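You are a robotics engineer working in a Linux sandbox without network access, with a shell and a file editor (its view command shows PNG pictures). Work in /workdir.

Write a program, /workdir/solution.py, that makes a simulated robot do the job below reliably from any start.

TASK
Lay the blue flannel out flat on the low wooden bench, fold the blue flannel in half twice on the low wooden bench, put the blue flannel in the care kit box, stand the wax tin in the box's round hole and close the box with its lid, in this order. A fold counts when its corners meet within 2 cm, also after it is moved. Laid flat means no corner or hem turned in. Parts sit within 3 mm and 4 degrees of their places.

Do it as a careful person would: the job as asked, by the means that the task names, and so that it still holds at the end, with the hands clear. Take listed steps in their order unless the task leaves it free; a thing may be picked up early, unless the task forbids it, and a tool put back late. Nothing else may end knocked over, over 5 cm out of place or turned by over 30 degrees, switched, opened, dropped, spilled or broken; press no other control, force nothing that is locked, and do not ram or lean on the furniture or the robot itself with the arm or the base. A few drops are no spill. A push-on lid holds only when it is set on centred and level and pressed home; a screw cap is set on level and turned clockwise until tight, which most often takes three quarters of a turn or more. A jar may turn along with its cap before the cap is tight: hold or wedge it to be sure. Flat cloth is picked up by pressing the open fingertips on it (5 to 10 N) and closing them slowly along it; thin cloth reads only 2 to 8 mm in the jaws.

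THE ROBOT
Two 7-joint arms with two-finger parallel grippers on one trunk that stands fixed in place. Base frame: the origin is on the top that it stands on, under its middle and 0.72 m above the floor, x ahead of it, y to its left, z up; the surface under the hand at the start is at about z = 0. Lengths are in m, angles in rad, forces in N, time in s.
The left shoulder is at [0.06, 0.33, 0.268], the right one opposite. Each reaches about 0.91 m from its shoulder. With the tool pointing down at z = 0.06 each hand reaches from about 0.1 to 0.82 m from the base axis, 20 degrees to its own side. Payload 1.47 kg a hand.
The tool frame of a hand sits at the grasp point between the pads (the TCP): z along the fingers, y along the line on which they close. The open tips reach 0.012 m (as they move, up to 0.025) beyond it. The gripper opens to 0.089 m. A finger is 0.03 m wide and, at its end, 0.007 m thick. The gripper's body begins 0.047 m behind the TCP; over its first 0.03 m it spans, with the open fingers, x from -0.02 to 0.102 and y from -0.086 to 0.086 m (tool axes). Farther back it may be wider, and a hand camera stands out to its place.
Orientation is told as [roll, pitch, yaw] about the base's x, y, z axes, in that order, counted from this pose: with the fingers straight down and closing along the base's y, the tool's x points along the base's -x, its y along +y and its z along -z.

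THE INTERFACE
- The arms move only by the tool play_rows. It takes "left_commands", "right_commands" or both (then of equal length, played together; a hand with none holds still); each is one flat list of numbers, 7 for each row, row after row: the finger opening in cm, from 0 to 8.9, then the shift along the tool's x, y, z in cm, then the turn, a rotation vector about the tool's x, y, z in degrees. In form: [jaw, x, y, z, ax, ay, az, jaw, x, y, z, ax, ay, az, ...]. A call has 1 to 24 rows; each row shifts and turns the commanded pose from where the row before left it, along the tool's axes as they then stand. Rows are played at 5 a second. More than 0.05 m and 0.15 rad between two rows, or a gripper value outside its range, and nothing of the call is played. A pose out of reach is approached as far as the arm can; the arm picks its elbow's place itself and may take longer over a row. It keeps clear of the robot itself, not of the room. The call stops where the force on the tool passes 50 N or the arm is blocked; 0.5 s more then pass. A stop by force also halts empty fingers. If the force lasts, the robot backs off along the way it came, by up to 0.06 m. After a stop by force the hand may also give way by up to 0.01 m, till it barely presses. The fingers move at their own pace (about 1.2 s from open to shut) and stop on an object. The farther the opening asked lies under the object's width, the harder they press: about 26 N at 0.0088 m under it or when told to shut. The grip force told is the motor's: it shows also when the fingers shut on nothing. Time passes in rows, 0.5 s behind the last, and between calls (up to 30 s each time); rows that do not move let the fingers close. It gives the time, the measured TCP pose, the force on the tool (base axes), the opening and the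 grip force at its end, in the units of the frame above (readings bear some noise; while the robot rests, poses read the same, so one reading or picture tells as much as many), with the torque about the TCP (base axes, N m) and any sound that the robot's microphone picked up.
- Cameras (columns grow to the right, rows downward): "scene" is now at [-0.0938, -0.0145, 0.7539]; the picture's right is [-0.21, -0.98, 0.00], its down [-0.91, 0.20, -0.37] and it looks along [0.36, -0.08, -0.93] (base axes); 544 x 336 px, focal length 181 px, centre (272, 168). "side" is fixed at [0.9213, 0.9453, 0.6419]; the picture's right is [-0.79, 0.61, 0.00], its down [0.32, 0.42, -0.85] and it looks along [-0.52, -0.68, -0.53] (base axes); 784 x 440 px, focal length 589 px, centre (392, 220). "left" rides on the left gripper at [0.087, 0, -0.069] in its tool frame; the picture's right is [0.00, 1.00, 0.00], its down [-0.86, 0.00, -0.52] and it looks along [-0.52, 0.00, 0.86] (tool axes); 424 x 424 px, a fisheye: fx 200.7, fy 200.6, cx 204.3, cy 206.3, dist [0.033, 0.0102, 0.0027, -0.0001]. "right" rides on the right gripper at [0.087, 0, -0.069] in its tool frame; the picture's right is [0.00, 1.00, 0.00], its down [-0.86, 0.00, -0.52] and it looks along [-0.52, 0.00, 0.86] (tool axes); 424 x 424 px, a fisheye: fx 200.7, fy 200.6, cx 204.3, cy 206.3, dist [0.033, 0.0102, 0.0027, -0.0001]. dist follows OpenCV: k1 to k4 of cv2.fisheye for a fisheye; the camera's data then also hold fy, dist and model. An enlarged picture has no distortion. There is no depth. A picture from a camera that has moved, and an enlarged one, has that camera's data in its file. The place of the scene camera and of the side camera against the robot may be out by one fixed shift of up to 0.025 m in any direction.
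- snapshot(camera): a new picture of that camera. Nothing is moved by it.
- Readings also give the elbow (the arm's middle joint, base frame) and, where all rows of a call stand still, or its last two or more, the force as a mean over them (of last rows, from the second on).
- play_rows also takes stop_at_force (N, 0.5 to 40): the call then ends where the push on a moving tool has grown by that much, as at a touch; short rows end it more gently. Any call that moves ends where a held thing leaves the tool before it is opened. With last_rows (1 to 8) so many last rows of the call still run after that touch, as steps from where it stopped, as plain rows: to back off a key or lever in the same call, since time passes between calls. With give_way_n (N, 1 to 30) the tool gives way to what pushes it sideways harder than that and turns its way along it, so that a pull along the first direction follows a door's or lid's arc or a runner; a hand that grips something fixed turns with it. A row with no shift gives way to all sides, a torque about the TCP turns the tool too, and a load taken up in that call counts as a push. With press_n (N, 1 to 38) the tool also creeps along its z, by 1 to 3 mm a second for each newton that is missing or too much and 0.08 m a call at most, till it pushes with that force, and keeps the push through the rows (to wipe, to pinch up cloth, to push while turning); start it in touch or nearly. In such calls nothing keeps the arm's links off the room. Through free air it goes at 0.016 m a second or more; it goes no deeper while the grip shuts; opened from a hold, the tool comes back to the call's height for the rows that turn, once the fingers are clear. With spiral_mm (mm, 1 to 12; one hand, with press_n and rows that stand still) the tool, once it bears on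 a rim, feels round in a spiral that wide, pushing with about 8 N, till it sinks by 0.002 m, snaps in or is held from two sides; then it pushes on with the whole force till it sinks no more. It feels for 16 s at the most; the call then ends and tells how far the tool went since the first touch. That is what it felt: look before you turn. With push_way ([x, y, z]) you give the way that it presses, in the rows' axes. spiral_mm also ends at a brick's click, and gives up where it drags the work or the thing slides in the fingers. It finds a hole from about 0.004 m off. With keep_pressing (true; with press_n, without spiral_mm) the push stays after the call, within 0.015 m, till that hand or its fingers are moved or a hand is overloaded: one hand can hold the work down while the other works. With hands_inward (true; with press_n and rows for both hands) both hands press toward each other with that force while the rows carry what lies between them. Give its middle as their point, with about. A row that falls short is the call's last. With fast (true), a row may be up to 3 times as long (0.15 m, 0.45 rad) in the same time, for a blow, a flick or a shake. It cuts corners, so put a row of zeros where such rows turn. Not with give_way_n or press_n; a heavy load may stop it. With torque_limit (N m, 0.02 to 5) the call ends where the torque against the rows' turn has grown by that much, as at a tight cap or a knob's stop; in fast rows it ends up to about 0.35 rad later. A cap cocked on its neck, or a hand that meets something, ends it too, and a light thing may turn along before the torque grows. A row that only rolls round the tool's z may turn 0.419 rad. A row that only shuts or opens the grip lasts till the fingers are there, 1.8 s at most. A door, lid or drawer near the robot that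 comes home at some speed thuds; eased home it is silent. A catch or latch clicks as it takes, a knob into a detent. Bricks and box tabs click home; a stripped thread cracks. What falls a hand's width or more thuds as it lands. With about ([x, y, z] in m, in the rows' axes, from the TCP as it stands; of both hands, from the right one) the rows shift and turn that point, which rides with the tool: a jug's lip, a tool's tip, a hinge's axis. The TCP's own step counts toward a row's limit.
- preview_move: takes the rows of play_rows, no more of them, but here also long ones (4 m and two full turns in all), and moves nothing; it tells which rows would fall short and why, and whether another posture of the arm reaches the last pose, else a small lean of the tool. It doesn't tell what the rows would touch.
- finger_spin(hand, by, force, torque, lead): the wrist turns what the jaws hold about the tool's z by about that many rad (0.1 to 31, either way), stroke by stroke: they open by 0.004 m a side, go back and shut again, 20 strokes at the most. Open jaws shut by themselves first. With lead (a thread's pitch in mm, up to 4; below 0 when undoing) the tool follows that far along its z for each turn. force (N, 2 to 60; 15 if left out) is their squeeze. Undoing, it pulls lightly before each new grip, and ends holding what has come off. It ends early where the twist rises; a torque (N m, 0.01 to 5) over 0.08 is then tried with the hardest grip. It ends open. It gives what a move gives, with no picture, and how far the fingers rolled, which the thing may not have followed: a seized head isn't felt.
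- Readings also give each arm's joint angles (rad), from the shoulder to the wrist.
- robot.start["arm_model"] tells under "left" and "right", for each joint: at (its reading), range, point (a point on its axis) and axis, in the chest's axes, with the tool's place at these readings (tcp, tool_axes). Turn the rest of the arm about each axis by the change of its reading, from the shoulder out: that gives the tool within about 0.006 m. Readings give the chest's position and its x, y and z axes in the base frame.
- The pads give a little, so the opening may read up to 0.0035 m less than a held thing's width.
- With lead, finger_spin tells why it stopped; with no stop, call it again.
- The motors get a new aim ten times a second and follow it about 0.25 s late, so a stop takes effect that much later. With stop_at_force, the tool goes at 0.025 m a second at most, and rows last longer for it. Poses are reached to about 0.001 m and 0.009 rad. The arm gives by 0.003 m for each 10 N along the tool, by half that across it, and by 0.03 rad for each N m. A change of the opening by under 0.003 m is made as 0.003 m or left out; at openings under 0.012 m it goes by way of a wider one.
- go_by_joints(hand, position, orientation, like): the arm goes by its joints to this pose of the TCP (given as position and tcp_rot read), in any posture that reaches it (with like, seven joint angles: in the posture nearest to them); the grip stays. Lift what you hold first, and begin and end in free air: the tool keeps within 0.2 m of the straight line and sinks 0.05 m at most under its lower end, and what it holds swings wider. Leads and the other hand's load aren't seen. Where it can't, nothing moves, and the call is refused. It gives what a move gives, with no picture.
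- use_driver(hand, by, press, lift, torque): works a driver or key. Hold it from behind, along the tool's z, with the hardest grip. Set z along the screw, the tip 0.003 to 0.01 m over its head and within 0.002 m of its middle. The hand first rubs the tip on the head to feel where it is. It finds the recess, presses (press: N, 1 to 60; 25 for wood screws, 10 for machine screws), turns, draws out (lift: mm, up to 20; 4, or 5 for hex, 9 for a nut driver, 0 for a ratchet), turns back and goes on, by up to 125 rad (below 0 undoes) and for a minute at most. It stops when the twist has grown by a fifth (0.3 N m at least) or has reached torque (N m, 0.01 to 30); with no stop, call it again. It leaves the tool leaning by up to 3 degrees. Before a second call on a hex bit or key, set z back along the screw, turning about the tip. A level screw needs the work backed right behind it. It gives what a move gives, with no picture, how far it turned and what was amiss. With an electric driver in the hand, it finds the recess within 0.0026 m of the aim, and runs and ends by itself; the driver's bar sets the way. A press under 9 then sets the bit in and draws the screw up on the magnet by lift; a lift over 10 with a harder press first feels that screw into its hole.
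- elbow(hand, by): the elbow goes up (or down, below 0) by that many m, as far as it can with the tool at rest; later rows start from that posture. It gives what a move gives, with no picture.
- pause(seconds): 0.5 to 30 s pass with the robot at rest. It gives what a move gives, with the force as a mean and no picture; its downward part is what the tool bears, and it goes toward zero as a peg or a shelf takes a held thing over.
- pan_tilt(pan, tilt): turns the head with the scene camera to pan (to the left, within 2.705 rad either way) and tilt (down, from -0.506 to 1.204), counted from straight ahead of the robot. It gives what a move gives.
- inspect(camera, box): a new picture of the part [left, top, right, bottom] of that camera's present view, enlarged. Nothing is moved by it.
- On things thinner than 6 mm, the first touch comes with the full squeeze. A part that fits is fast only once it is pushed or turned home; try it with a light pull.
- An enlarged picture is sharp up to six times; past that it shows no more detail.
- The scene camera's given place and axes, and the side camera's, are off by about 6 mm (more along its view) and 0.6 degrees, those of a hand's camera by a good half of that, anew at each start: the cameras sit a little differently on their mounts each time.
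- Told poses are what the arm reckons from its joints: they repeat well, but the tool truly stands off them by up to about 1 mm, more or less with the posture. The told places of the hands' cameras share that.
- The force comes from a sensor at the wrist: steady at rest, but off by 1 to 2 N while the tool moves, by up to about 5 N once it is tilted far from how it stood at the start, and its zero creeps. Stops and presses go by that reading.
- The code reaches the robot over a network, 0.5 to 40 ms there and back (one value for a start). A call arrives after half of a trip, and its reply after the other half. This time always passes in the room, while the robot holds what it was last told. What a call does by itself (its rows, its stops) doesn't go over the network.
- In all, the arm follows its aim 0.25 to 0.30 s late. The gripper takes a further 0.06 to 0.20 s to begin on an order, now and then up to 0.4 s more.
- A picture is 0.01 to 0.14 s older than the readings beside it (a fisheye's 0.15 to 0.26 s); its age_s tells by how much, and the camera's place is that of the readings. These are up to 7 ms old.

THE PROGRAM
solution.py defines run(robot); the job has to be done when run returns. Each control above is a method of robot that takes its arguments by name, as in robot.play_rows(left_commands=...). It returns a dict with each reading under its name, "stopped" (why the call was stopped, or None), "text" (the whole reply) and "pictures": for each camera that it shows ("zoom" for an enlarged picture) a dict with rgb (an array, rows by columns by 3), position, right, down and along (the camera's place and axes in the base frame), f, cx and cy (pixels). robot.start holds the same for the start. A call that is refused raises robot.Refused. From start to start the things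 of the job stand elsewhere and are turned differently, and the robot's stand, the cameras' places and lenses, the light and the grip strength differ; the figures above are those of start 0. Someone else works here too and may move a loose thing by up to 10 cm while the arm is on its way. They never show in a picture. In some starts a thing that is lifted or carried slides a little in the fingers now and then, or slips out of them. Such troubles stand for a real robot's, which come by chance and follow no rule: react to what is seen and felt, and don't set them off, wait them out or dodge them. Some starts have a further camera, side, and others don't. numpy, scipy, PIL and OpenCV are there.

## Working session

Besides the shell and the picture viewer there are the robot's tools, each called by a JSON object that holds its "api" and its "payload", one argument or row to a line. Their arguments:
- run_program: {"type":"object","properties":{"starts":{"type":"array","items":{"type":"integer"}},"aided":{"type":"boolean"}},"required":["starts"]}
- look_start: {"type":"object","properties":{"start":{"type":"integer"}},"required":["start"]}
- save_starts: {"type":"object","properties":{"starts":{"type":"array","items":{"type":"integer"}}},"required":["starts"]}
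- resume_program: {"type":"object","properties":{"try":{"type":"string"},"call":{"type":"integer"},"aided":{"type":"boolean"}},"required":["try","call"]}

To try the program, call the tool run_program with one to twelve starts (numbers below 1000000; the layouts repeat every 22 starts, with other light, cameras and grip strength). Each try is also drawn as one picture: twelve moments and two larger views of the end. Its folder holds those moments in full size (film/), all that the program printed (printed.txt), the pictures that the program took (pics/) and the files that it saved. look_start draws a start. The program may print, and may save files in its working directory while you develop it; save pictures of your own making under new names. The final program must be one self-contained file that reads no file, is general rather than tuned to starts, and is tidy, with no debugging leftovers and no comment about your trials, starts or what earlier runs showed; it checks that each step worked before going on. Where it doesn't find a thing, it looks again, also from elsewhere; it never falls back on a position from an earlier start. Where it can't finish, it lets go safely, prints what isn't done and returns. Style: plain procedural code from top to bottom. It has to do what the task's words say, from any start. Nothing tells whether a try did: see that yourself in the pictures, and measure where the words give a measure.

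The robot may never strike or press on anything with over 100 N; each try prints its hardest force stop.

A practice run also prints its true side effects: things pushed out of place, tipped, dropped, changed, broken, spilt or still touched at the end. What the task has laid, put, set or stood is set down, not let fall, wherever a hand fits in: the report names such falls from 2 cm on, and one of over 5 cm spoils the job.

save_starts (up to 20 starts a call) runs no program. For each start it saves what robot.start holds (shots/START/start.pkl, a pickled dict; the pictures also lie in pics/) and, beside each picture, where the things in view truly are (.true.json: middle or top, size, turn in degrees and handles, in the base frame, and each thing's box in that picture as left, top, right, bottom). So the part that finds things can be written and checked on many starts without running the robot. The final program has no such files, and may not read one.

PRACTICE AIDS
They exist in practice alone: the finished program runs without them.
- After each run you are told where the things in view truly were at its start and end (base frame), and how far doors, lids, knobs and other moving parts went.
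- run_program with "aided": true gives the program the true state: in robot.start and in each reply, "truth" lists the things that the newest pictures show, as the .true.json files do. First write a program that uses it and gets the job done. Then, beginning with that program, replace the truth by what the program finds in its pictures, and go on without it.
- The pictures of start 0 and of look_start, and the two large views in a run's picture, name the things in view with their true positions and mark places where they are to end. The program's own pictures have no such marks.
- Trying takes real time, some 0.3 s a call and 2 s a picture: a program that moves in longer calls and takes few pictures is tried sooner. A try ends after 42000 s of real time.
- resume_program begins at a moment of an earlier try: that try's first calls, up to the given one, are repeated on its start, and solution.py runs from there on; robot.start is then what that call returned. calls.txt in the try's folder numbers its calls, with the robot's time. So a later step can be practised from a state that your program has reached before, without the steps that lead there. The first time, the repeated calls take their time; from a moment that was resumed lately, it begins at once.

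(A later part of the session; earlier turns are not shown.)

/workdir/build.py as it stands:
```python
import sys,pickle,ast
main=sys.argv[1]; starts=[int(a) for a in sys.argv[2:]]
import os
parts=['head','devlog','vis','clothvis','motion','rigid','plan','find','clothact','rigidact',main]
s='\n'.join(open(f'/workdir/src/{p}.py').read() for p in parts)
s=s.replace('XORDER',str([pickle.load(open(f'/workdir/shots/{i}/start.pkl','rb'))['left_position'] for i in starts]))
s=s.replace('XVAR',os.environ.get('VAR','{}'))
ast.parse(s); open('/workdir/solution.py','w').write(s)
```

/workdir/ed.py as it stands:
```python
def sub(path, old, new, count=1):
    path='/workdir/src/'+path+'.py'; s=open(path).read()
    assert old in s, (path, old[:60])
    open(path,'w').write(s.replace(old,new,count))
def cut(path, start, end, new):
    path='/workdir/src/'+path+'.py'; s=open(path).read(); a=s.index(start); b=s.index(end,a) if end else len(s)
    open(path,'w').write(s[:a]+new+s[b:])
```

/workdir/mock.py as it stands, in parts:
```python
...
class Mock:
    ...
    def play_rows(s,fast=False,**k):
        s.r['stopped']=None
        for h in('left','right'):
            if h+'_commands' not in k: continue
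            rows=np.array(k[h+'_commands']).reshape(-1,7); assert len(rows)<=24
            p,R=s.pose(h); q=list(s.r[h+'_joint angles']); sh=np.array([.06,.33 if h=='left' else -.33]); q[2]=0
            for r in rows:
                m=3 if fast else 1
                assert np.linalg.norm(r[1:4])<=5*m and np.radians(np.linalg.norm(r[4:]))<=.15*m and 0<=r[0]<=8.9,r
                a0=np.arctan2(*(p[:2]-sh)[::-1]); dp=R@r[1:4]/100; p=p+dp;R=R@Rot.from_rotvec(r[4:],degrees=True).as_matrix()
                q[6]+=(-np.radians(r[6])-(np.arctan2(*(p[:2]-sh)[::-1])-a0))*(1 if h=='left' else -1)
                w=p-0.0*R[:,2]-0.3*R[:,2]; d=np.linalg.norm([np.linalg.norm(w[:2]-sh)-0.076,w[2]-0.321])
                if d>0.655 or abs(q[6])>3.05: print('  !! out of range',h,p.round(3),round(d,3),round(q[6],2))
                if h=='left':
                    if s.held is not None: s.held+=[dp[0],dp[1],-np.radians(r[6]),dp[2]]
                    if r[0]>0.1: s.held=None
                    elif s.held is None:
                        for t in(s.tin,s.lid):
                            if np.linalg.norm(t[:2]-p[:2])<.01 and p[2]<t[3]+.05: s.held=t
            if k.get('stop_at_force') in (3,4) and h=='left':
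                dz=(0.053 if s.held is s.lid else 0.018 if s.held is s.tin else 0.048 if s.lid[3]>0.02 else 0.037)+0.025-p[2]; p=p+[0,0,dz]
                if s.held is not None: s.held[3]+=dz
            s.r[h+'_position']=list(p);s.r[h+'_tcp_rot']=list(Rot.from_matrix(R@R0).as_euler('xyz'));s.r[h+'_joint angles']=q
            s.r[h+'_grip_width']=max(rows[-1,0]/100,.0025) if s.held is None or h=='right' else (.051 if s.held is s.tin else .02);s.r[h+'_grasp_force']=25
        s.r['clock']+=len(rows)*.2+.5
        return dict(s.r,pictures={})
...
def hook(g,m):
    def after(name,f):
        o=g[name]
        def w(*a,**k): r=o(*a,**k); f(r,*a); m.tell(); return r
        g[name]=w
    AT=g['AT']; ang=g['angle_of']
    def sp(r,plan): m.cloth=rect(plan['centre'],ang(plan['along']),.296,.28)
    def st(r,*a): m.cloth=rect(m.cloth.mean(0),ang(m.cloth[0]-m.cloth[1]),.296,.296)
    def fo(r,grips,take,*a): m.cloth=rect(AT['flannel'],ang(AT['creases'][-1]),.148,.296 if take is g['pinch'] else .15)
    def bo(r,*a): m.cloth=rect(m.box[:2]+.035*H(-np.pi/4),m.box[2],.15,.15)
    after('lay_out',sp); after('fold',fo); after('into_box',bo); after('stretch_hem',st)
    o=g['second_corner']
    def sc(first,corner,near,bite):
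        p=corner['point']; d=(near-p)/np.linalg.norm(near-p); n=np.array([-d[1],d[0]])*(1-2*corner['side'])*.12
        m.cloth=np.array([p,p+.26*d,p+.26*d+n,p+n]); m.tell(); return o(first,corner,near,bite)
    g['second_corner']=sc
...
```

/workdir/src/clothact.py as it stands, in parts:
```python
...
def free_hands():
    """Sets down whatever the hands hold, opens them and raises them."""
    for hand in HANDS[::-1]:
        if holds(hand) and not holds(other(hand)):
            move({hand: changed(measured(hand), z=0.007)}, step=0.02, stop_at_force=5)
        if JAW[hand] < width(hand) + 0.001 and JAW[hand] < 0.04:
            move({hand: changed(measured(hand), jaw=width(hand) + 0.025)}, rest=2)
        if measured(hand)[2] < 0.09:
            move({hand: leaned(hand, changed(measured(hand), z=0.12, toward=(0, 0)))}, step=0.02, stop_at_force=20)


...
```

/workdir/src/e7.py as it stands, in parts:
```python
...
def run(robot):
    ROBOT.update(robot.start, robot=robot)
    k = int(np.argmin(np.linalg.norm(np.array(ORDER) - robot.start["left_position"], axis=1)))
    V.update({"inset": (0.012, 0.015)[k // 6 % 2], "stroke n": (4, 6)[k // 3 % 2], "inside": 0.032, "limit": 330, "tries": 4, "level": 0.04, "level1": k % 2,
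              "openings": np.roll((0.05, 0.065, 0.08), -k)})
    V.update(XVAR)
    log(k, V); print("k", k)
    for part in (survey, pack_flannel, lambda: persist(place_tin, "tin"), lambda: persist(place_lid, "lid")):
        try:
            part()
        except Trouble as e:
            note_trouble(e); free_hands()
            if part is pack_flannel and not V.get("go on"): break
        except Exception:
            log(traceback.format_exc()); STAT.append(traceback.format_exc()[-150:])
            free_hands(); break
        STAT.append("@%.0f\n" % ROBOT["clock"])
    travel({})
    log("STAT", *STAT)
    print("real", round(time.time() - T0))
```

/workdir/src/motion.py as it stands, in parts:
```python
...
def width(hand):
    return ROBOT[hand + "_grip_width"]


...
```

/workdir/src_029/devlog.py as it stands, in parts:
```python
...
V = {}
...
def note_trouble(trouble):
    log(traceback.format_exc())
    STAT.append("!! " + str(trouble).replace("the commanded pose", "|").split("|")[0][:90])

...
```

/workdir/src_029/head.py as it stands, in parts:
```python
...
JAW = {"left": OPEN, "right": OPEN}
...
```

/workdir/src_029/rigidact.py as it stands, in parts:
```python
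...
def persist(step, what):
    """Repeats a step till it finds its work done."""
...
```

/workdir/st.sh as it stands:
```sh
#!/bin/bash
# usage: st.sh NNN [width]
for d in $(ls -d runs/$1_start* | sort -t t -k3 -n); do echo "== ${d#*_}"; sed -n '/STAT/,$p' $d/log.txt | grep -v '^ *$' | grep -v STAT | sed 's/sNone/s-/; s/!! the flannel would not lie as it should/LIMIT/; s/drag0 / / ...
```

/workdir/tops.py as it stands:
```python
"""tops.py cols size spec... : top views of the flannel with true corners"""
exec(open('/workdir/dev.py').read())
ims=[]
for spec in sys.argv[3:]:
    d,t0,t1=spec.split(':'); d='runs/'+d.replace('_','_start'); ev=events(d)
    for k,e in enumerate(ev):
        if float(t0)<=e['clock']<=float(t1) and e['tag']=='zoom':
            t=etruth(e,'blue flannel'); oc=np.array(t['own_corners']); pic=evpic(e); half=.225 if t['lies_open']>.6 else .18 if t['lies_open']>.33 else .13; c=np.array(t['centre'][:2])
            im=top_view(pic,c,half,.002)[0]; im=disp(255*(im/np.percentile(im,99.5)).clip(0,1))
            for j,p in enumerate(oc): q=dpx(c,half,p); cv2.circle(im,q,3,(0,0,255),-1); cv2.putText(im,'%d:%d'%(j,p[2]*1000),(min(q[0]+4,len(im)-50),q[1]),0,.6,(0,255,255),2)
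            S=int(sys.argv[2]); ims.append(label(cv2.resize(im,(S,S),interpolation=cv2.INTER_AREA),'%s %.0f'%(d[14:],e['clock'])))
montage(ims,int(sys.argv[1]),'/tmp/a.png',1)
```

```bash
cd /workdir && python3 - <<'E'
from ed import *
sub('clothact','if JAW[hand] < width(hand) + 0.001 and JAW[hand] < 0.04:','if JAW[hand] == 0:')
s=open('mock.py').read()
s=s.replace("max(rows[-1,0]/100,.0025)","max(rows[-1,0]/100,.004)").replace(".296 if take is g['pinch'] else .15",".296 if take is None else .15").replace("after('stretch_hem',st)","after('smooth',st)")
open('mock.py','w').write(s)
E
python3 build.py e7 0 1 2 3 4 5 6 7 8 9 10 11 && (python3 mock.py 0 4 8 > /tmp/m1.txt 2>&1 & python3 mock.py 1 6 9 > /tmp/m2.txt 2>&1; wait; cat /tmp/m1.txt /tmp/m2.txt | cut -c1-220)
```

```text
k 0
real 19
0 @17
 
 19s sNone a0.29 [130 130 192 192] o0.99 z10: pair(l2* r3)drag44 l4.0 r4.0 span285 
 61s sNone a0.96 [280 280 296 296] o0.99 z10: diag407 l1:28/r3:28 
 76s s0 a1.01 [296 296 296 296] o0.99 z10: diag420 l0:18/r2:18 
 91s s0 a1.02 [296 296 296 296] o0.99 z10: way-60 turn-15 tip0.35 l4.0/r4.0 sym148,148,-148,-148 l4.0/r4.0 
 112s s1 a0.51 [148 148 296 296] o0.99 z10: hem l open50 way7 turn-22 tip0.55 tq0.00/0.00 tq0.00/0.00 l4.0/r4.0 sym-148,-148,148,148 l4.0/r4.0 
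 137s s2 a0.26 [148 148 150 150] o0.99 z10: l4.0 l4.0 l4.0 
 157s s2 a0.24 [150 150 150 150] o0.99 z10: @159
 l51.0 held x-0.0 z-13.0 s1.16/1.48 touch-0.0 top18.0 tin off1.1 @190
 lid z10.2 t0.3 l20.0 held x0.2 z0.2 a0.0 s1.00 touch0.0 lid z48.3 t0.0 top48.0 @227

k 4
real 23
4 @17
 
 19s sNone a0.31 [130 130 206 206] o0.99 z10: pair(l2* r3)drag30 l4.0 r4.0 span285 
 61s sNone a0.96 [280 280 296 296] o0.99 z10: diag408 l0:28/r2:28 
 76s s0 a1.02 [296 296 296 296] o0.99 z10: diag419 l3:18/r1:18 
 90s s0 a1.02 [296 296 296 296] o0.99 z10: way-53 turn-7 tip0.35 l4.0/r4.0 sym148,148,-148,-148 l4.0/r4.0 
 112s s1 a0.51 [148 148 296 296] o0.99 z10: hem l open65 way7 turn-30 tip0.55 tq0.00/0.00 tq0.00/0.00 l4.0/r4.0 sym-148,-148,148,148 l4.0/r4.0 
 137s s2 a0.26 [148 148 150 150] o0.99 z10: l4.0 l4.0 l4.0 
 157s s2 a0.24 [150 150 150 150] o0.99 z10: @159
 l51.0 held x-0.4 z-13.0 s1.12/1.49 touch-0.0 top18.0 tin off1.4 @210
 lid z10.4 t0.1 l20.0 held x-0.1 z0.1 a0.0 s1.00 touch0.0 lid z48.3 t0.1 top48.0 @247

k 8
real 19
8 @17
 
 19s sNone a0.32 [130 130 214 214] o0.99 z10: pair(l1* r0)drag21 l4.0 r4.0 span285 
 61s sNone a0.96 [280 280 296 296] o0.99 z10: diag407 l3:28/r1:28 
 76s s0 a1.02 [296 296 296 296] o0.99 z10: diag419 l0:18/r2:18 
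 91s s0 a1.02 [296 296 296 296] o0.99 z10: way-53 turn-7 tip0.35 l4.0/r4.0 sym148,148,-148,-148 l4.0/r4.0 
 112s s1 a0.51 [148 148 296 296] o0.99 z10: hem l open80 way-0 turn-38 tip0.55 tq0.00/0.00 tq0.00/0.00 l4.0/r4.0 sym-148,-148,148,148 l4.0/r4.0 
 138s s2 a0.26 [148 148 150 150] o0.99 z10: l4.0 l4.0 l4.0 
 158s s2 a0.24 [150 150 150 150] o0.99 z10: @161
 l51.0 held x0.0 z-13.0 s1.12/1.49 touch-0.0 top18.0 tin off1.1 @193
 lid z10.3 t0.1 l20.0 held x0.1 z0.1 a0.0 s1.00 touch0.0 lid z48.3 t0.1 top48.0 @231

k 1
real 20
1 @17
 
 19s sNone a0.29 [130 130 194 194] o0.99 z10: pair(l2* r3)drag42 l4.0 r4.0 span285 
 61s sNone a0.96 [280 280 296 296] o0.99 z10: diag407 l0:28/r2:28 
 76s s0 a1.01 [296 296 296 296] o0.99 z10: diag419 l3:18/r1:18 
 91s s0 a1.01 [296 296 296 296] o0.99 z10: way-53 turn-7 tip0.35 tq0.00/0.00 tq0.00/0.00 l4.0/r4.0 sym148,148,-148,-148 l4.0/r4.0 
 114s s1 a0.51 [148 148 296 296] o0.99 z10: hem l open65 way-8 turn-45 tip0.55 tq0.00/0.00 tq0.00/0.00 l4.0/r4.0 sym-148,-148,148,148 l4.0/r4.0 
 140s s2 a0.26 [148 148 150 150] o0.99 z10: l4.0 l4.0 l4.0 
 160s s2 a0.24 [150 150 150 150] o0.99 z10: @162
 l51.0 held x-0.4 z-13.0 s1.12/1.49 touch-0.0 top18.0 tin off1.4 @195
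 lid z10.4 t0.1 l20.0 held x-0.1 z0.1 a0.0 s1.00 touch0.0 lid z48.3 t0.1 top48.0 @234

k 6
real 22
6 @17
 
 19s sNone a0.30 [130 130 233 233] o0.99 z10: pair(l2* rx)drag183 l4.0 pair(l0* r1)drag0 r4.0 span285 
 71s sNone a0.96 [280 280 296 296] o0.99 z10: diag407 l3:28/r1:28 
 86s s0 a1.01 [296 296 296 296] o0.99 z10: diag419 l0:18/r2:18 
 101s s0 a1.02 [296 296 296 296] o0.99 z10: way-52 turn-7 tip0.35 l4.0/r4.0 sym148,148,-148,-148 l4.0/r4.0 
 121s s1 a0.51 [148 148 296 296] o0.99 z10: hem l open50 way-8 turn-45 tip0.55 tq0.00/0.00 tq0.00/0.00 l4.0/r4.0 sym-148,-148,148,148 l4.0/r4.0 
 146s s2 a0.26 [148 148 150 150] o0.99 z10: l4.0 l4.0 l4.0 
 167s s2 a0.24 [150 150 150 150] o0.99 z10: @169
 l51.0 held x0.4 z-13.0 s1.14/1.48 touch-0.0 top18.0 tin off0.7 @200
 lid z10.4 t0.1 l20.0 held x0.1 z0.2 a0.0 s1.00 touch0.0 lid z48.3 t0.0 top48.0 @237

k 9
real 22
9 @17
 
 19s sNone a0.31 [130 130 207 207] o0.99 z10: pair(l2* rx)drag190 l4.0 pair(l0* r1)drag0 r4.0 span285 
 71s sNone a0.96 [280 280 296 296] o0.99 z10: diag407 l3:28/r1:28 
 86s s0 a1.01 [296 296 296 296] o0.99 z10: diag419 l0:18/r2:18 
 101s s0 a1.02 [296 296 296 296] o0.99 z10: way-52 turn-7 tip0.35 tq0.00/0.00 tq0.00/0.00 l4.0/r4.0 sym148,148,-148,-148 l4.0/r4.0 
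 124s s1 a0.51 [148 148 296 296] o0.99 z10: hem l open50 way-7 turn-45 tip0.55 tq0.00/0.00 tq0.00/0.00 l4.0/r4.0 sym-148,-148,148,148 l4.0/r4.0 
 149s s2 a0.26 [148 148 150 150] o0.99 z10: l4.0 l4.0 l4.0 
 169s s2 a0.24 [150 150 150 150] o0.99 z10: @172
 l51.0 held x0.4 z-13.0 s1.12/1.49 touch-0.0 top18.0 tin off0.7 @204
 lid z10.5 t0.1 l20.0 held x-0.1 z0.1 a0.0 s1.00 touch0.0 lid z48.3 t0.1 top48.0 @240
```

```bash
cd /workdir && python3 - <<'E'
from ed import *
sub('e7','''    for part in (survey, pack_flannel, lambda: persist(place_tin, "tin"), lambda: persist(place_lid, "lid")):
        try:
            part()
        except Trouble as e:
            note_trouble(e); free_hands()
            if part is pack_flannel and not V.get("go on"): break
''','''    failed = False
    for part in (survey, pack_flannel, lambda: persist(place_tin, "tin"), lambda: failed or persist(place_lid, "lid")):
        try:
            part()
        except Trouble as e:
            note_trouble(e); free_hands(); failed = True; V["tries"] = 2
            if part is pack_flannel and not V.get("go on"): break
''')
sub('e7','"limit": 330,','"limit": 300, "go on": 1,')
E
python3 build.py e7 0 1 2 3 4 5 6 7 8 9 10 11 && python3 mock.py 3 | tail -4
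```

```text
 170s s2 a0.24 [150 150 150 150] o0.99 z10: @172
 l51.0 held x-0.4 z-13.0 s1.12/1.49 touch-0.0 top18.0 tin off1.4 @205
 lid z10.4 t0.1 l20.0 held x-0.0 z0.1 a0.0 s1.00 touch0.0 lid z48.3 t0.0 top48.0 @243
```

{"api": "run_program", "payload": {
  "starts": [0,1,2,3,4,5,6,7,8,9,10,11],
  "aided": true
}}

```text
start 0: the program ran to its end; ended at 351 s after 222 calls; force stops 0; side effects: none; picture: runs/032_start0/film.png
truly, at the start (base frame, m): blue flannel middle [0.418, 0.038, 0.019], its own corners [[0.378, -0.034, 0.003], [0.475, 0.015, 0.002], [0.465, 0.14, 0.003], [0.331, 0.003, 0.003]], 28% lying open; low wooden bench top [0.297, 0.099, 0.0], turned 45.0 degrees; care kit box inside top [0.711, 0.159, 0.005], turned 45.0 degrees; red wax tin middle [0.146, -0.088, 0.016], turned 47.0 degrees; maple box lid middle [0.263, -0.256, 0.018], turned 51.0 degrees; care kit box middle [0.686, 0.184, 0.022], turned 45.0 degrees
truly, at the end (base frame, m): blue flannel middle [0.458, 0.082, 0.003], its own corners [[0.454, -0.119, 0.003], [0.634, 0.085, 0.014], [0.475, 0.28, 0.001], [0.264, 0.094, 0.01]], 83% lying open; low wooden bench top [0.297, 0.099, 0.0], turned 45.0 degrees; care kit box inside top [0.711, 0.159, 0.005], turned 45.0 degrees; red wax tin middle [0.616, 0.254, 0.021], turned 32.0 degrees; maple box lid middle [0.263, -0.256, 0.018], turned 51.0 degrees
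k 0
real 1784

start 1: the program ran to its end; ended at 359 s after 212 calls; force stops 0; side effects: none; picture: runs/032_start1/film.png
truly, at the start (base frame, m): blue flannel middle [0.445, 0.057, 0.017], its own corners [[0.433, -0.042, 0.017], [0.512, 0.041, 0.001], [0.443, 0.183, 0.001], [0.349, 0.013, 0.002]], 29% lying open; low wooden bench top [0.297, 0.17, 0.0], turned 45.0 degrees; care kit box inside top [0.711, 0.23, 0.005], turned 45.0 degrees; red wax tin middle [0.124, -0.018, 0.016], turned 48.0 degrees; maple box lid middle [0.24, -0.173, 0.018], turned -57.0 degrees
truly, at the end (base frame, m): blue flannel middle [0.507, 0.064, 0.002], its own corners [[0.512, -0.136, 0.001], [0.716, 0.07, 0.002], [0.5, 0.266, 0.001], [0.299, 0.056, 0.001]], 95% lying open; low wooden bench top [0.297, 0.17, 0.0], turned 45.0 degrees; care kit box inside top [0.71, 0.225, 0.005], turned 46.0 degrees; red wax tin middle [0.614, 0.319, 0.021], turned 14.0 degrees; maple box lid middle [0.24, -0.173, 0.018], turned -57.0 degrees; care kit box middle [0.685, 0.249, 0.022], turned 46.0 degrees
k 1
real 2035

start 2: the program ran to its end; ended at 384 s after 232 calls; force stops 0; side effects: none; picture: runs/032_start2/film.png
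truly, at the start (base frame, m): blue flannel middle [0.432, 0.044, 0.019], its own corners [[0.438, -0.043, 0.002], [0.503, 0.033, 0.002], [0.438, 0.136, 0.011], [0.352, -0.022, 0.003]], 28% lying open; low wooden bench top [0.297, 0.17, 0.0], turned 45.0 degrees; care kit box inside top [0.711, 0.23, 0.005], turned 45.0 degrees; red wax tin middle [0.129, -0.005, 0.016], turned 31.0 degrees; maple box lid middle [0.242, -0.192, 0.018], turned -38.0 degrees; care kit box middle [0.686, 0.254, 0.022], turned 45.0 degrees
truly, at the end (base frame, m): blue flannel middle [0.51, 0.066, 0.001], its own corners [[0.504, -0.131, 0.001], [0.718, 0.065, 0.001], [0.511, 0.263, 0.001], [0.301, 0.068, 0.001]], 93% lying open; low wooden bench top [0.297, 0.17, 0.0], turned 45.0 degrees; care kit box inside top [0.709, 0.229, 0.005], turned 45.0 degrees; red wax tin middle [0.613, 0.324, 0.021], turned -45.0 degrees; maple box lid middle [0.242, -0.192, 0.018], turned -38.0 degrees; care kit box middle [0.684, 0.254, 0.022], turned 45.0 degrees
k 2
real 2053

start 3: the program ran to its end; ended at 448 s after 294 calls; force stops 0; side effects: none; picture: runs/032_start3/film.png
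truly, at the start (base frame, m): blue flannel middle [0.4, 0.069, 0.018], its own corners [[0.364, 0.0, 0.001], [0.463, 0.044, 0.002], [0.459, 0.157, 0.008], [0.289, 0.061, 0.003]], 29% lying open; low wooden bench top [0.297, 0.17, 0.0], turned 45.0 degrees; care kit box inside top [0.711, 0.23, 0.005], turned 45.0 degrees; red wax tin middle [0.145, -0.007, 0.016], turned 48.0 degrees; maple box lid middle [0.27, -0.169, 0.018], turned 124.0 degrees
truly, at the end (base frame, m): blue flannel middle [0.489, 0.096, 0.004], its own corners [[0.503, 0.297, 0.018], [0.304, 0.097, 0.002], [0.464, -0.083, 0.009], [0.67, 0.079, 0.008]], 82% lying open; low wooden bench top [0.297, 0.17, 0.0], turned 45.0 degrees; care kit box inside top [0.71, 0.227, 0.005], turned 45.0 degrees; red wax tin middle [0.613, 0.322, 0.021], turned -74.0 degrees; maple box lid middle [0.27, -0.169, 0.018], turned 124.0 degrees; care kit box middle [0.685, 0.252, 0.022], turned 45.0 degrees
k 3
real 3336

start 4: the program ran to its end; ended at 362 s after 217 calls; force stops 0; side effects: none; picture: runs/032_start4/film.png
truly, at the start (base frame, m): blue flannel middle [0.422, 0.048, 0.018], its own corners [[0.391, -0.03, 0.001], [0.489, 0.018, 0.002], [0.463, 0.152, 0.001], [0.304, 0.021, 0.003]], 30% lying open; low wooden bench top [0.297, 0.17, 0.0], turned 45.0 degrees; care kit box inside top [0.711, 0.23, 0.005], turned 45.0 degrees; red wax tin middle [0.112, -0.02, 0.016], turned 52.0 degrees; maple box lid middle [0.215, -0.185, 0.018], turned 138.0 degrees
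truly, at the end (base frame, m): blue flannel middle [0.548, 0.057, 0.003], its own corners [[0.543, -0.144, 0.001], [0.733, 0.058, 0.001], [0.53, 0.253, 0.001], [0.357, 0.071, 0.001]], 82% lying open; low wooden bench top [0.297, 0.17, 0.0], turned 45.0 degrees; care kit box inside top [0.709, 0.229, 0.005], turned 45.0 degrees; red wax tin middle [0.613, 0.324, 0.021], turned 20.0 degrees; maple box lid middle [0.215, -0.185, 0.018], turned 138.0 degrees; care kit box middle [0.684, 0.254, 0.022], turned 45.0 degrees
k 4
real 2070

start 5: the program ran to its end; ended at 467 s after 296 calls; force stops 0; side effects: none; picture: runs/032_start5/film.png
truly, at the start (base frame, m): blue flannel middle [0.444, -0.025, 0.018], its own corners [[0.41, -0.104, 0.007], [0.509, -0.055, 0.002], [0.454, 0.104, 0.001], [0.348, -0.061, 0.003]], 28% lying open; low wooden bench top [0.262, 0.134, 0.0], turned 45.0 degrees; care kit box inside top [0.675, 0.194, 0.005], turned 45.0 degrees; red wax tin middle [0.093, -0.043, 0.016], turned 56.0 degrees; maple box lid middle [0.226, -0.195, 0.018], turned -42.0 degrees; care kit box middle [0.651, 0.219, 0.022], turned 45.0 degrees
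truly, at the end (base frame, m): blue flannel middle [0.478, -0.009, 0.003], its own corners [[0.326, -0.069, 0.001], [0.528, 0.14, 0.001], [0.529, 0.145, 0.001], [0.328, -0.068, 0.003]], 51% lying open; low wooden bench top [0.262, 0.134, 0.0], turned 45.0 degrees; care kit box inside top [0.675, 0.194, 0.005], turned 45.0 degrees; red wax tin middle [0.581, 0.289, 0.021], turned 37.0 degrees; maple box lid middle [0.226, -0.195, 0.018], turned -42.0 degrees; care kit box middle [0.651, 0.219, 0.022], turned 45.0 degrees
k 5
real 2766

start 6: the program ran to its end; ended at 394 s after 291 calls; force stops 0; side effects: none; picture: runs/032_start6/film.png
truly, at the start (base frame, m): blue flannel middle [0.403, 0.004, 0.016], its own corners [[0.372, -0.074, 0.001], [0.463, -0.011, 0.002], [0.434, 0.118, 0.001], [0.284, -0.06, 0.001]], 35% lying open; low wooden bench top [0.332, 0.134, 0.0], turned 45.0 degrees; care kit box inside top [0.746, 0.194, 0.005], turned 45.0 degrees; red wax tin middle [0.157, -0.056, 0.016], turned 46.0 degrees; maple box lid middle [0.31, -0.206, 0.019], turned 157.0 degrees
truly, at the end (base frame, m): blue flannel middle [0.572, 0.398, 0.01], its own corners [[0.528, 0.278, 0.001], [0.617, 0.421, 0.001], [0.511, 0.568, 0.016], [0.604, 0.373, 0.009]], 30% lying open; low wooden bench top [0.332, 0.134, 0.0], turned 45.0 degrees; care kit box inside top [0.746, 0.194, 0.005], turned 45.0 degrees; red wax tin middle [0.651, 0.289, 0.021], turned -26.0 degrees; maple box lid middle [0.31, -0.206, 0.018], turned 157.0 degrees
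k 6
real 2422

start 7: the program ran to its end; ended at 366 s after 216 calls; force stops 0; side effects: none; picture: runs/032_start7/film.png
truly, at the start (base frame, m): blue flannel middle [0.428, 0.034, 0.019], its own corners [[0.406, -0.042, 0.001], [0.485, 0.033, 0.002], [0.453, 0.134, 0.003], [0.337, -0.018, 0.003]], 28% lying open; low wooden bench top [0.297, 0.17, 0.0], turned 45.0 degrees; care kit box inside top [0.711, 0.23, 0.005], turned 45.0 degrees; red wax tin middle [0.124, -0.022, 0.016], turned 55.0 degrees; maple box lid middle [0.24, -0.205, 0.018], turned 54.0 degrees; care kit box middle [0.686, 0.254, 0.022], turned 45.0 degrees
truly, at the end (base frame, m): blue flannel middle [0.515, 0.084, 0.003], its own corners [[0.515, -0.116, 0.003], [0.707, 0.084, 0.004], [0.506, 0.283, 0.001], [0.314, 0.087, 0.002]], 87% lying open; low wooden bench top [0.297, 0.17, 0.0], turned 45.0 degrees; care kit box inside top [0.712, 0.23, 0.005], turned 45.0 degrees; red wax tin middle [0.617, 0.325, 0.021], turned -59.0 degrees; maple box lid middle [0.24, -0.205, 0.018], turned 54.0 degrees; care kit box middle [0.687, 0.255, 0.022], turned 45.0 degrees
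k 7
real 1921

start 8: the program ran to its end; ended at 382 s after 244 calls; force stops 0; side effects: none; picture: runs/032_start8/film.png
truly, at the start (base frame, m): blue flannel middle [0.428, 0.118, 0.017], its own corners [[0.395, 0.039, 0.005], [0.496, 0.082, 0.002], [0.485, 0.217, 0.001], [0.314, 0.088, 0.004]], 33% lying open; low wooden bench top [0.297, 0.17, 0.0], turned 45.0 degrees; care kit box inside top [0.711, 0.23, 0.005], turned 45.0 degrees; red wax tin middle [0.125, -0.038, 0.016], turned 53.0 degrees; maple box lid middle [0.244, -0.195, 0.018], turned -40.0 degrees; care kit box middle [0.686, 0.254, 0.022], turned 45.0 degrees
truly, at the end (base frame, m): blue flannel middle [0.514, 0.047, 0.002], its own corners [[0.508, -0.162, 0.004], [0.708, 0.046, 0.001], [0.517, 0.259, 0.001], [0.32, 0.051, 0.011]], 92% lying open; low wooden bench top [0.297, 0.17, 0.0], turned 45.0 degrees; care kit box inside top [0.711, 0.23, 0.005], turned 45.0 degrees; red wax tin middle [0.544, 0.394, 0.016], turned 30.0 degrees; maple box lid middle [0.244, -0.195, 0.018], turned -40.0 degrees; care kit box middle [0.686, 0.254, 0.022], turned 45.0 degrees
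k 8
real 2235

start 9: the program ran to its end; ended at 312 s after 445 calls; force stops 0; side effects: none; picture: runs/032_start9/film.png
truly, at the start (base frame, m): blue flannel middle [0.452, 0.018, 0.017], its own corners [[0.446, -0.073, 0.01], [0.518, 0.008, 0.001], [0.46, 0.121, 0.001], [0.353, -0.056, 0.002]], 30% lying open; low wooden bench top [0.297, 0.17, 0.0], turned 45.0 degrees; care kit box inside top [0.711, 0.23, 0.005], turned 45.0 degrees; red wax tin middle [0.13, -0.007, 0.016], turned 59.0 degrees; maple box lid middle [0.264, -0.189, 0.018], turned -18.0 degrees; care kit box middle [0.686, 0.254, 0.022], turned 45.0 degrees
truly, at the end (base frame, m): blue flannel middle [0.303, 0.201, 0.001], its own corners [[0.297, 0.005, 0.001], [0.515, 0.193, 0.002], [0.313, 0.39, 0.009], [0.094, 0.206, 0.002]], 93% lying open; low wooden bench top [0.297, 0.17, 0.0], turned 45.0 degrees; care kit box inside top [0.711, 0.23, 0.005], turned 45.0 degrees; red wax tin middle [0.13, -0.007, 0.016], turned 59.0 degrees; maple box lid middle [0.264, -0.189, 0.018], turned -18.0 degrees; care kit box middle [0.686, 0.254, 0.022], turned 45.0 degrees
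k 9
real 1339

start 10: the program ran to its end; ended at 362 s after 230 calls; force stops 0; side effects: none; picture: runs/032_start10/film.png
truly, at the start (base frame, m): blue flannel middle [0.425, 0.058, 0.017], its own corners [[0.41, -0.025, 0.001], [0.492, 0.045, 0.002], [0.458, 0.158, 0.017], [0.316, -0.005, 0.004]], 32% lying open; low wooden bench top [0.297, 0.099, 0.0], turned 45.0 degrees; care kit box inside top [0.711, 0.159, 0.005], turned 45.0 degrees; red wax tin middle [0.132, -0.084, 0.016], turned 35.0 degrees; maple box lid middle [0.3, -0.265, 0.018], turned 140.0 degrees; care kit box middle [0.686, 0.184, 0.022], turned 45.0 degrees
truly, at the end (base frame, m): blue flannel middle [0.444, 0.04, 0.002], its own corners [[0.43, -0.162, 0.003], [0.643, 0.04, 0.001], [0.444, 0.249, 0.002], [0.244, 0.045, 0.013]], 95% lying open; low wooden bench top [0.297, 0.099, 0.0], turned 45.0 degrees; care kit box inside top [0.714, 0.157, 0.005], turned 44.0 degrees; red wax tin middle [0.62, 0.252, 0.021], turned 30.0 degrees; maple box lid middle [0.3, -0.265, 0.018], turned 140.0 degrees
k 10
real 2218

start 11: the program ran to its end; ended at 313 s after 387 calls; force stops 0; side effects: none; picture: runs/032_start11/film.png
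truly, at the start (base frame, m): blue flannel middle [0.455, 0.08, 0.018], its own corners [[0.439, -0.001, 0.006], [0.512, 0.077, 0.001], [0.465, 0.193, 0.001], [0.364, 0.019, 0.004]], 30% lying open; low wooden bench top [0.297, 0.17, 0.0], turned 45.0 degrees; care kit box inside top [0.711, 0.23, 0.005], turned 45.0 degrees; red wax tin middle [0.124, -0.026, 0.016], turned 47.0 degrees; maple box lid middle [0.26, -0.179, 0.018], turned 114.0 degrees; care kit box middle [0.686, 0.254, 0.022], turned 45.0 degrees
truly, at the end (base frame, m): blue flannel middle [0.428, 0.174, 0.003], its own corners [[0.424, -0.027, 0.001], [0.594, 0.162, 0.002], [0.442, 0.376, 0.001], [0.23, 0.177, 0.002]], 84% lying open; low wooden bench top [0.297, 0.17, 0.0], turned 45.0 degrees; care kit box inside top [0.711, 0.23, 0.005], turned 45.0 degrees; red wax tin middle [0.124, -0.026, 0.016], turned 47.0 degrees; maple box lid middle [0.26, -0.179, 0.018], turned 114.0 degrees; care kit box middle [0.686, 0.254, 0.022], turned 45.0 degrees
k 11
real 1323
```

```bash
cd /workdir; ./st.sh 032 170 | awk 'length>3' | uniq -f2 | head -190
```

```text
== start0
 26s s- a0.29 [ 60 109] o0.28 z56: (l2* r3) l7.0 r2.6 span258 
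 86s s- a0.98 [280 284 286 291] o0.96 z14: diag400 lx:36/r1:36 
 109s s- a0.94 [280 280 286 286] o0.93 z12: diag392 l2:42/r0:36 
 129s s- a0.92 [280 281 282 291] o0.91 z12: diag377 l3:8/r1:58 
 151s s- a0.95 [288 289 289 290] o0.93 z10: diag399 l2:36/r0:36 
 172s s- a0.90 [281 283 288 289] o0.90 z15: (l2* rx)drag40 l2.9 !! no second corner can be taken 
 250s s- a0.89 [248 282 287 287] o0.89 z25: diag386 l1:50/r3:50 
 270s s- a0.93 [281 282 285 286] o0.92 z11: diag403 l2:32/r0:32 
 290s s- a0.90 [279 282 288 289] o0.90 z16: diag371 lx:42/r3:64 LIMIT @305
 l50.9 held x2.1 z-13.0 s1.00/1.06 touch-0.4 top37.3 tin off0.4 @348
 @348
 29s s- a0.30 [102 116] o0.29 z60: (l2* r3)drag20 l2.9 r2.6 span270 
 93s s- a0.97 [276 284 290 292] o0.98 z15: diag400 l1:36/r3:36 
 114s s- a0.96 [281 285 288 291] o0.93 z10: diag397 l2:38/r0:38 
 134s s- a0.90 [280 280 286 291] o0.89 z15: diag372 lx:14/r3:64 
 155s s- a0.93 [280 283 287 291] o0.92 z10: diag399 l2:36/r0:36 
 175s s- a0.89 [280 280 284 290] o0.88 z15: (l1* r0) l5.1 r3.2 span258 
 240s s- a0.95 [274 277 288 297] o0.93 z14: diag385 lx:36/r3:50 
 262s s- a0.87 [273 274 276 279] o0.85 z19: diag400 l2:0/r0:36 
 286s s- a0.95 [285 287 288 293] o0.92 z17: diag396 l1:6/r3:38 LIMIT @303
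 l51.8 held x-0.4 z-13.0 s1.10/1.01 touch9.3 spiral-0.9 top36.4 tin off1.5 @357
 @357
 29s s- a0.28 [ 89 100] o0.28 z64: (l2* r3) l2.1 r2.4 span264 
 95s s- a0.92 [246 284 289 293] o0.91 z29: diag385 l1:50/rx:50 
 116s s- a0.95 [282 285 287 291] o0.93 z11: diag404 l2:32/r0:32 
 136s s- a0.92 [280 286 288 289] o0.91 z12: diag386 l1:26/r3:50 
 158s s- a0.90 [283 284 284 290] o0.89 z8: diag380 l2:56/r0:56 
 178s s- a0.90 [280 286 289 290] o0.89 z9: (l1* r0) l2.8 r2.8 span280 
 250s s- a0.98 [282 285 289 296] o0.97 z14: diag397 l1:38/r3:38 
 270s s- a0.87 [270 276 284 284] o0.86 z19: diag404 l2:0/r0:32 
 292s s- a0.94 [285 286 289 294] o0.92 z17: diag394 l1:10/r3:40 LIMIT @309
 l52.2 !! stopped in row 5 (left hand): the held thing left the tool;  l52.2 held x0.7 z-13.0 s1.11/1.04 touch8.6 spiral2.3 !! tin @382
 @382
 28s s- a0.30 [ 97 108] o0.29 z58: (l2* r3)drag77 l1.9 (lx* rx) r6.0 span285 
 120s s- a0.38 [  9 201 206 242] o0.37 z37: (lx r0*)drag140 r2.4 !! no second corner can be taken 
 196s s- a0.39 [  9 216 218 254] o0.39 z35: (lx* r0) l3.6 r3.2 span250 
 264s s- a0.47 [ 12 274 277 283] o0.47 z27: shake l3.6 
 291s s- a0.43 [ 36 131 143 196] o0.42 z36: (l1 r2*) r6.5 l8.4 (l3 rx*) l3.2 span238 LIMIT @383
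 l51.2 held x13.4 z-15.0 s1.23/1.07 !! the tin has slid in the fingers l52.0 held x1.8 z-13.0 s1.07/1.06 touch8.5 spiral2.0 !! tin @446
 @446
 26s s- a0.30 [101 109] o0.30 z57: (l2* r3)drag39 l2.3 r2.9 span275 
 91s s- a0.97 [276 286 286 293] o0.97 z13: diag396 l1:38/r3:38 
 112s s- a0.95 [278 287 288 290] o0.94 z11: diag392 l2:44/r0:44 
 133s s- a0.91 [275 282 284 291] o0.89 z12: diag374 l1:6/r3:62 
 158s s- a0.93 [284 286 287 288] o0.93 z7: diag393 l2:42/r0:42 
 180s s- a0.92 [286 286 289 290] o0.92 z8: (l1* r0) l2.9 r2.9 span264 
 247s s- a0.97 [283 285 291 297] o0.95 z11: diag404 l1:32/r3:32 
 268s s- a0.92 [278 282 282 290] o0.91 z12: diag403 l2:6/r0:32 
 290s s- a0.96 [286 289 291 295] o0.94 z10: diag400 l1:36/r3:36 LIMIT @307
 l51.9 held x2.5 z-15.0 s0.71/0.83 touch7.3 spiral-2.6 top36.5 tin off2.1 @360
 @360
 33s s- a0.28 [ 76 111] o0.28 z54: (l2* r3) l2.6 r2.9 span264 
 96s s- a0.97 [277 287 288 289] o0.96 z13: diag396 l1:38/r3:38 
 118s s- a0.94 [277 282 287 292] o0.94 z10: diag394 l2:40/r0:40 
 137s s- a0.88 [272 282 282 290] o0.87 z11: diag369 l1:0/r3:66 
 158s s0 a1.01 [291 295 297 298] o0.99 z8: way-54 turn-7 tip0.35 tq-0.16/-0.03 tq0.01/0.04 l2.6/r2.6 sym-131,-131,127,131 l2.6/r2.6 
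 193s s1 a0.52 [1 2] o0.52 z9: hem l open80 way-2 turn-38 tip0.55 tq-0.31/0.14 tq-0.18/0.06 l78.7/r69.1 sym150,-141,-141,149 !! the fingers got a poor bite 
 242s s1 a0.50 [2 2] o0.50 z14: hem l open50 way-1 turn-38 tip0.55 tq-0.01/0.16 tq-0.07/0.14 l9.9/r3.8 sym124,-131,-126,123 !! the fingers got a poor bite 
 282s s1 a0.50 [3 5] o0.50 z14: hem l open65 way-0 turn-38 tip0.55 tq-0.14/0.15 tq-0.05/0.13 l6.4/r9.0 sym115,-120,-116,112 !! the fingers got a poor bite 
 330s s- a0.50 [3 6] o0.50 z17: (lx* rx) l2.9 r3.5 span264 LIMIT @391
 l51.2 held x-0.7 z-13.0 s1.10/1.02 touch-0.1 top36.5 tin off0.7 @465
 @465
 32s s- a0.35 [ 89 111] o0.35 z52: (l2* rx)drag185 l10.0 
 60s s- a0.35 [ 90 110] o0.35 z51: (l2* rx)drag184 l9.5 
 90s s- a0.35 [ 90 110] o0.35 z50: (l2* rx)drag187 l4.7 (lx* r3) r2.7 span250 
 171s s- a0.87 [224 281 288 293] o0.85 z24: shake l3.5 
 198s s- a0.45 [ 57 172 183 217] o0.46 z25: (lx r0*)drag12 r3.2 !! no second corner can be taken 
 277s s- a0.44 [ 58 166 177 212] o0.45 z24: (lx rx*)drag29 r3.2 !! no second corner can be taken LIMIT @328
 l51.5 !! stopped in row 5 (left hand): the held thing left the tool;  l51.5 held x2.1 z-15.0 s1.00/1.08 touch-0.8 !! tin @392
 @392
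 31s s- a0.29 [ 73 106] o0.28 z55: (l2* r3) l2.3 r2.3 span258 
 97s s- a0.89 [223 289 289 294] o0.87 z27: diag383 l1:52/r3:52 
 117s s- a0.94 [269 271 290 290] o0.92 z19: diag400 l2:34/r0:34 
 139s s- a0.91 [271 288 289 290] o0.90 z14: diag374 l1:2/r3:62 
 160s s- a0.96 [287 290 291 291] o0.94 z8: diag403 l2:32/r0:32 
 182s s- a0.91 [279 287 287 289] o0.89 z14: (l1* r0) l2.0 r2.6 span270 
 246s s0 a0.98 [286 286 288 297] o0.95 z11: diag407 l1:28/r3:28 
 268s s- a0.93 [281 281 284 292] o0.90 z12: diag400 l2:36/r0:36 
 290s s- a0.90 [281 281 288 292] o0.89 z13: diag377 l1:42/r3:58 LIMIT @307
 l51.5 held x11.7 z-13.0 s1.27/1.14 !! the tin has slid in the fingers l50.5 held x3.2 z-13.0 s1.08/1.11 touch0.2 !! tin @364
 @364
 31s s- a0.33 [ 95 110] o0.33 z54: (l2* rx)drag176 l2.7 (lx* r3) r2.7 span258 
 110s s0 a0.98 [278 282 286 293] o0.96 z16: diag404 l1:32/rx:32 
 131s s- a0.96 [284 287 288 289] o0.94 z11: diag389 l2:46/r0:46 
 150s s- a0.92 [281 284 285 286] o0.92 z12: diag386 l1:48/r3:48 
 172s s- a0.88 [271 272 284 287] o0.86 z18: diag412 l2:24/r0:24 
 195s s- a0.90 [270 287 287 292] o0.89 z16: (lx r0*)drag95 r7.2 (l1 rx*) l2.7 span264 
 279s s- a0.96 [267 292 293 294] o0.94 z16: diag402 l1:34/r3:34 
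 301s s- a0.93 [275 286 286 288] o0.92 z11: diag390 l2:6/r0:46 LIMIT @318
 l0.0 !! the fingers missed l50.4 held x10.2 z-13.0 s1.18/1.03 !! the tin has slid in the fingers !! tin @380
 @380
 32s s- a0.30 [ 95 109] o0.30 z62: (l2* r3) l2.0 r2.9 span275 
 96s s- a0.96 [276 283 286 289] o0.95 z17: diag394 l1:40/r3:32 !! the left hand fell short refused !! the left hand was stopped on its way: the left hand fell short refus
 refused !! the left hand was stopped on its way: the left hand fell short refused !! the left hand was stopped on its way: the left hand fell short !! tin @306
 @306
 28s s- a0.32 [ 96 108] o0.32 z53: (l2 r3*) r2.4 l2.7 span250 
 92s s- a0.79 [195 273 287 293] o0.79 z38: (l1* r0) l2.7 r6.0 span270 
 150s s- a0.98 [282 283 288 289] o0.97 z13: diag407 l1:22/rx:28 
 172s s- a0.93 [278 281 284 285] o0.93 z12: diag392 l2:42/r0:42 
 194s s- a0.86 [254 279 287 288] o0.86 z17: diag365 l1:40/r3:70 
 215s s- a0.73 [241 260 267 277] o0.74 z26: (lx r0*)drag50 r3.2 (l1 rx*) l6.8 span280 LIMIT @301
 l51.6 held x0.0 z-13.0 s0.99/1.01 touch6.7 spiral-3.8 top36.1 tin off1.9 @360
 @360
 29s s- a0.30 [ 78 107] o0.30 z55: (l2* r3)drag17 l2.5 r2.5 span258 
 84s s- a0.93 [267 285 286 293] o0.94 z24: diag392 l1:26/r3:42 
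 105s s- a0.93 [285 286 289 290] o0.92 z9: diag379 l2:56/r0:26 
 124s s- a0.91 [281 285 289 290] o0.91 z15: diag384 l1:52/r3:52 !! stopped in row 1 (right hand): the arm was blocked (hand on something outside);  refused !! the left ha
 refused !! the left hand was stopped on its way: the left hand fell short refused !! the left hand was stopped on its way: the left hand fell short !! tin @306
 @306
```

```bash
cd /workdir && python3 tops.py 6 300 032_0:80:175 032_5:90:200 032_5:240:335 032_4:85:185 032_11:80:130; for s in 9 11; do grep -n -m3 -A2 "fell short\|stopped stopped\|refused" runs/032_start$s/log.txt | cut -c1-700; done
```

```text
21:[ 111.4   733] fell short left [ 0.5515  0.1997  0.1    -4.6972 -0.      0.003   0.04  ] clock: 111.4
22-left_position: [0.5507, 0.2003, 0.0614]
23-left_tcp_rot: [0.003, 0.0, 1.584]
--
53:<run_path>.Trouble: the left hand fell short
54-
55:[ 112.0   735] stopped stopped in row 1 (left hand): the arm was blocked (arm near the other arm); the commanded pose is now the measured one
56-[ 115.8   744] refused left [ 0.6553  0.2383  0.326  -2.4    -0.      0.      0.089 ] refused: it found no way there; nothing moved
57-[ 119.8   754] fell short left [ 0.6553  0.2383  0.326  -2.4    -0.      0.      0.04  ] clock: 119.8
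27:[ 139.9   779] stopped stopped in row 1 (right hand): the arm was blocked (hand on something outside); the commanded pose is now the measured one
28-[ 139.9   779] Traceback (most recent call last):
29-  File "solution.py", line 1693, in pack_flannel
--
39:[ 141.0   789] fell short right [ 0.1168  0.1795  0.12   -1.595   0.      0.      0.04  ] clock: 141.0
40-left_position: [0.5608, 0.169, 0.0257]
41-left_tcp_rot: [0.004, -0.005, -1.59]
--
62:[ 146.4   814] refused left [ 0.6553  0.2383  0.326  -2.4    -0.      0.      0.089 ] refused: it found no way there; nothing moved
63-[ 149.0   820] fell short left [ 0.6553  0.2383  0.326  -2.4    -0.      0.      0.04  ] clock: 149.0
64-left_position: [0.6413, 0.2255, 0.316]
```

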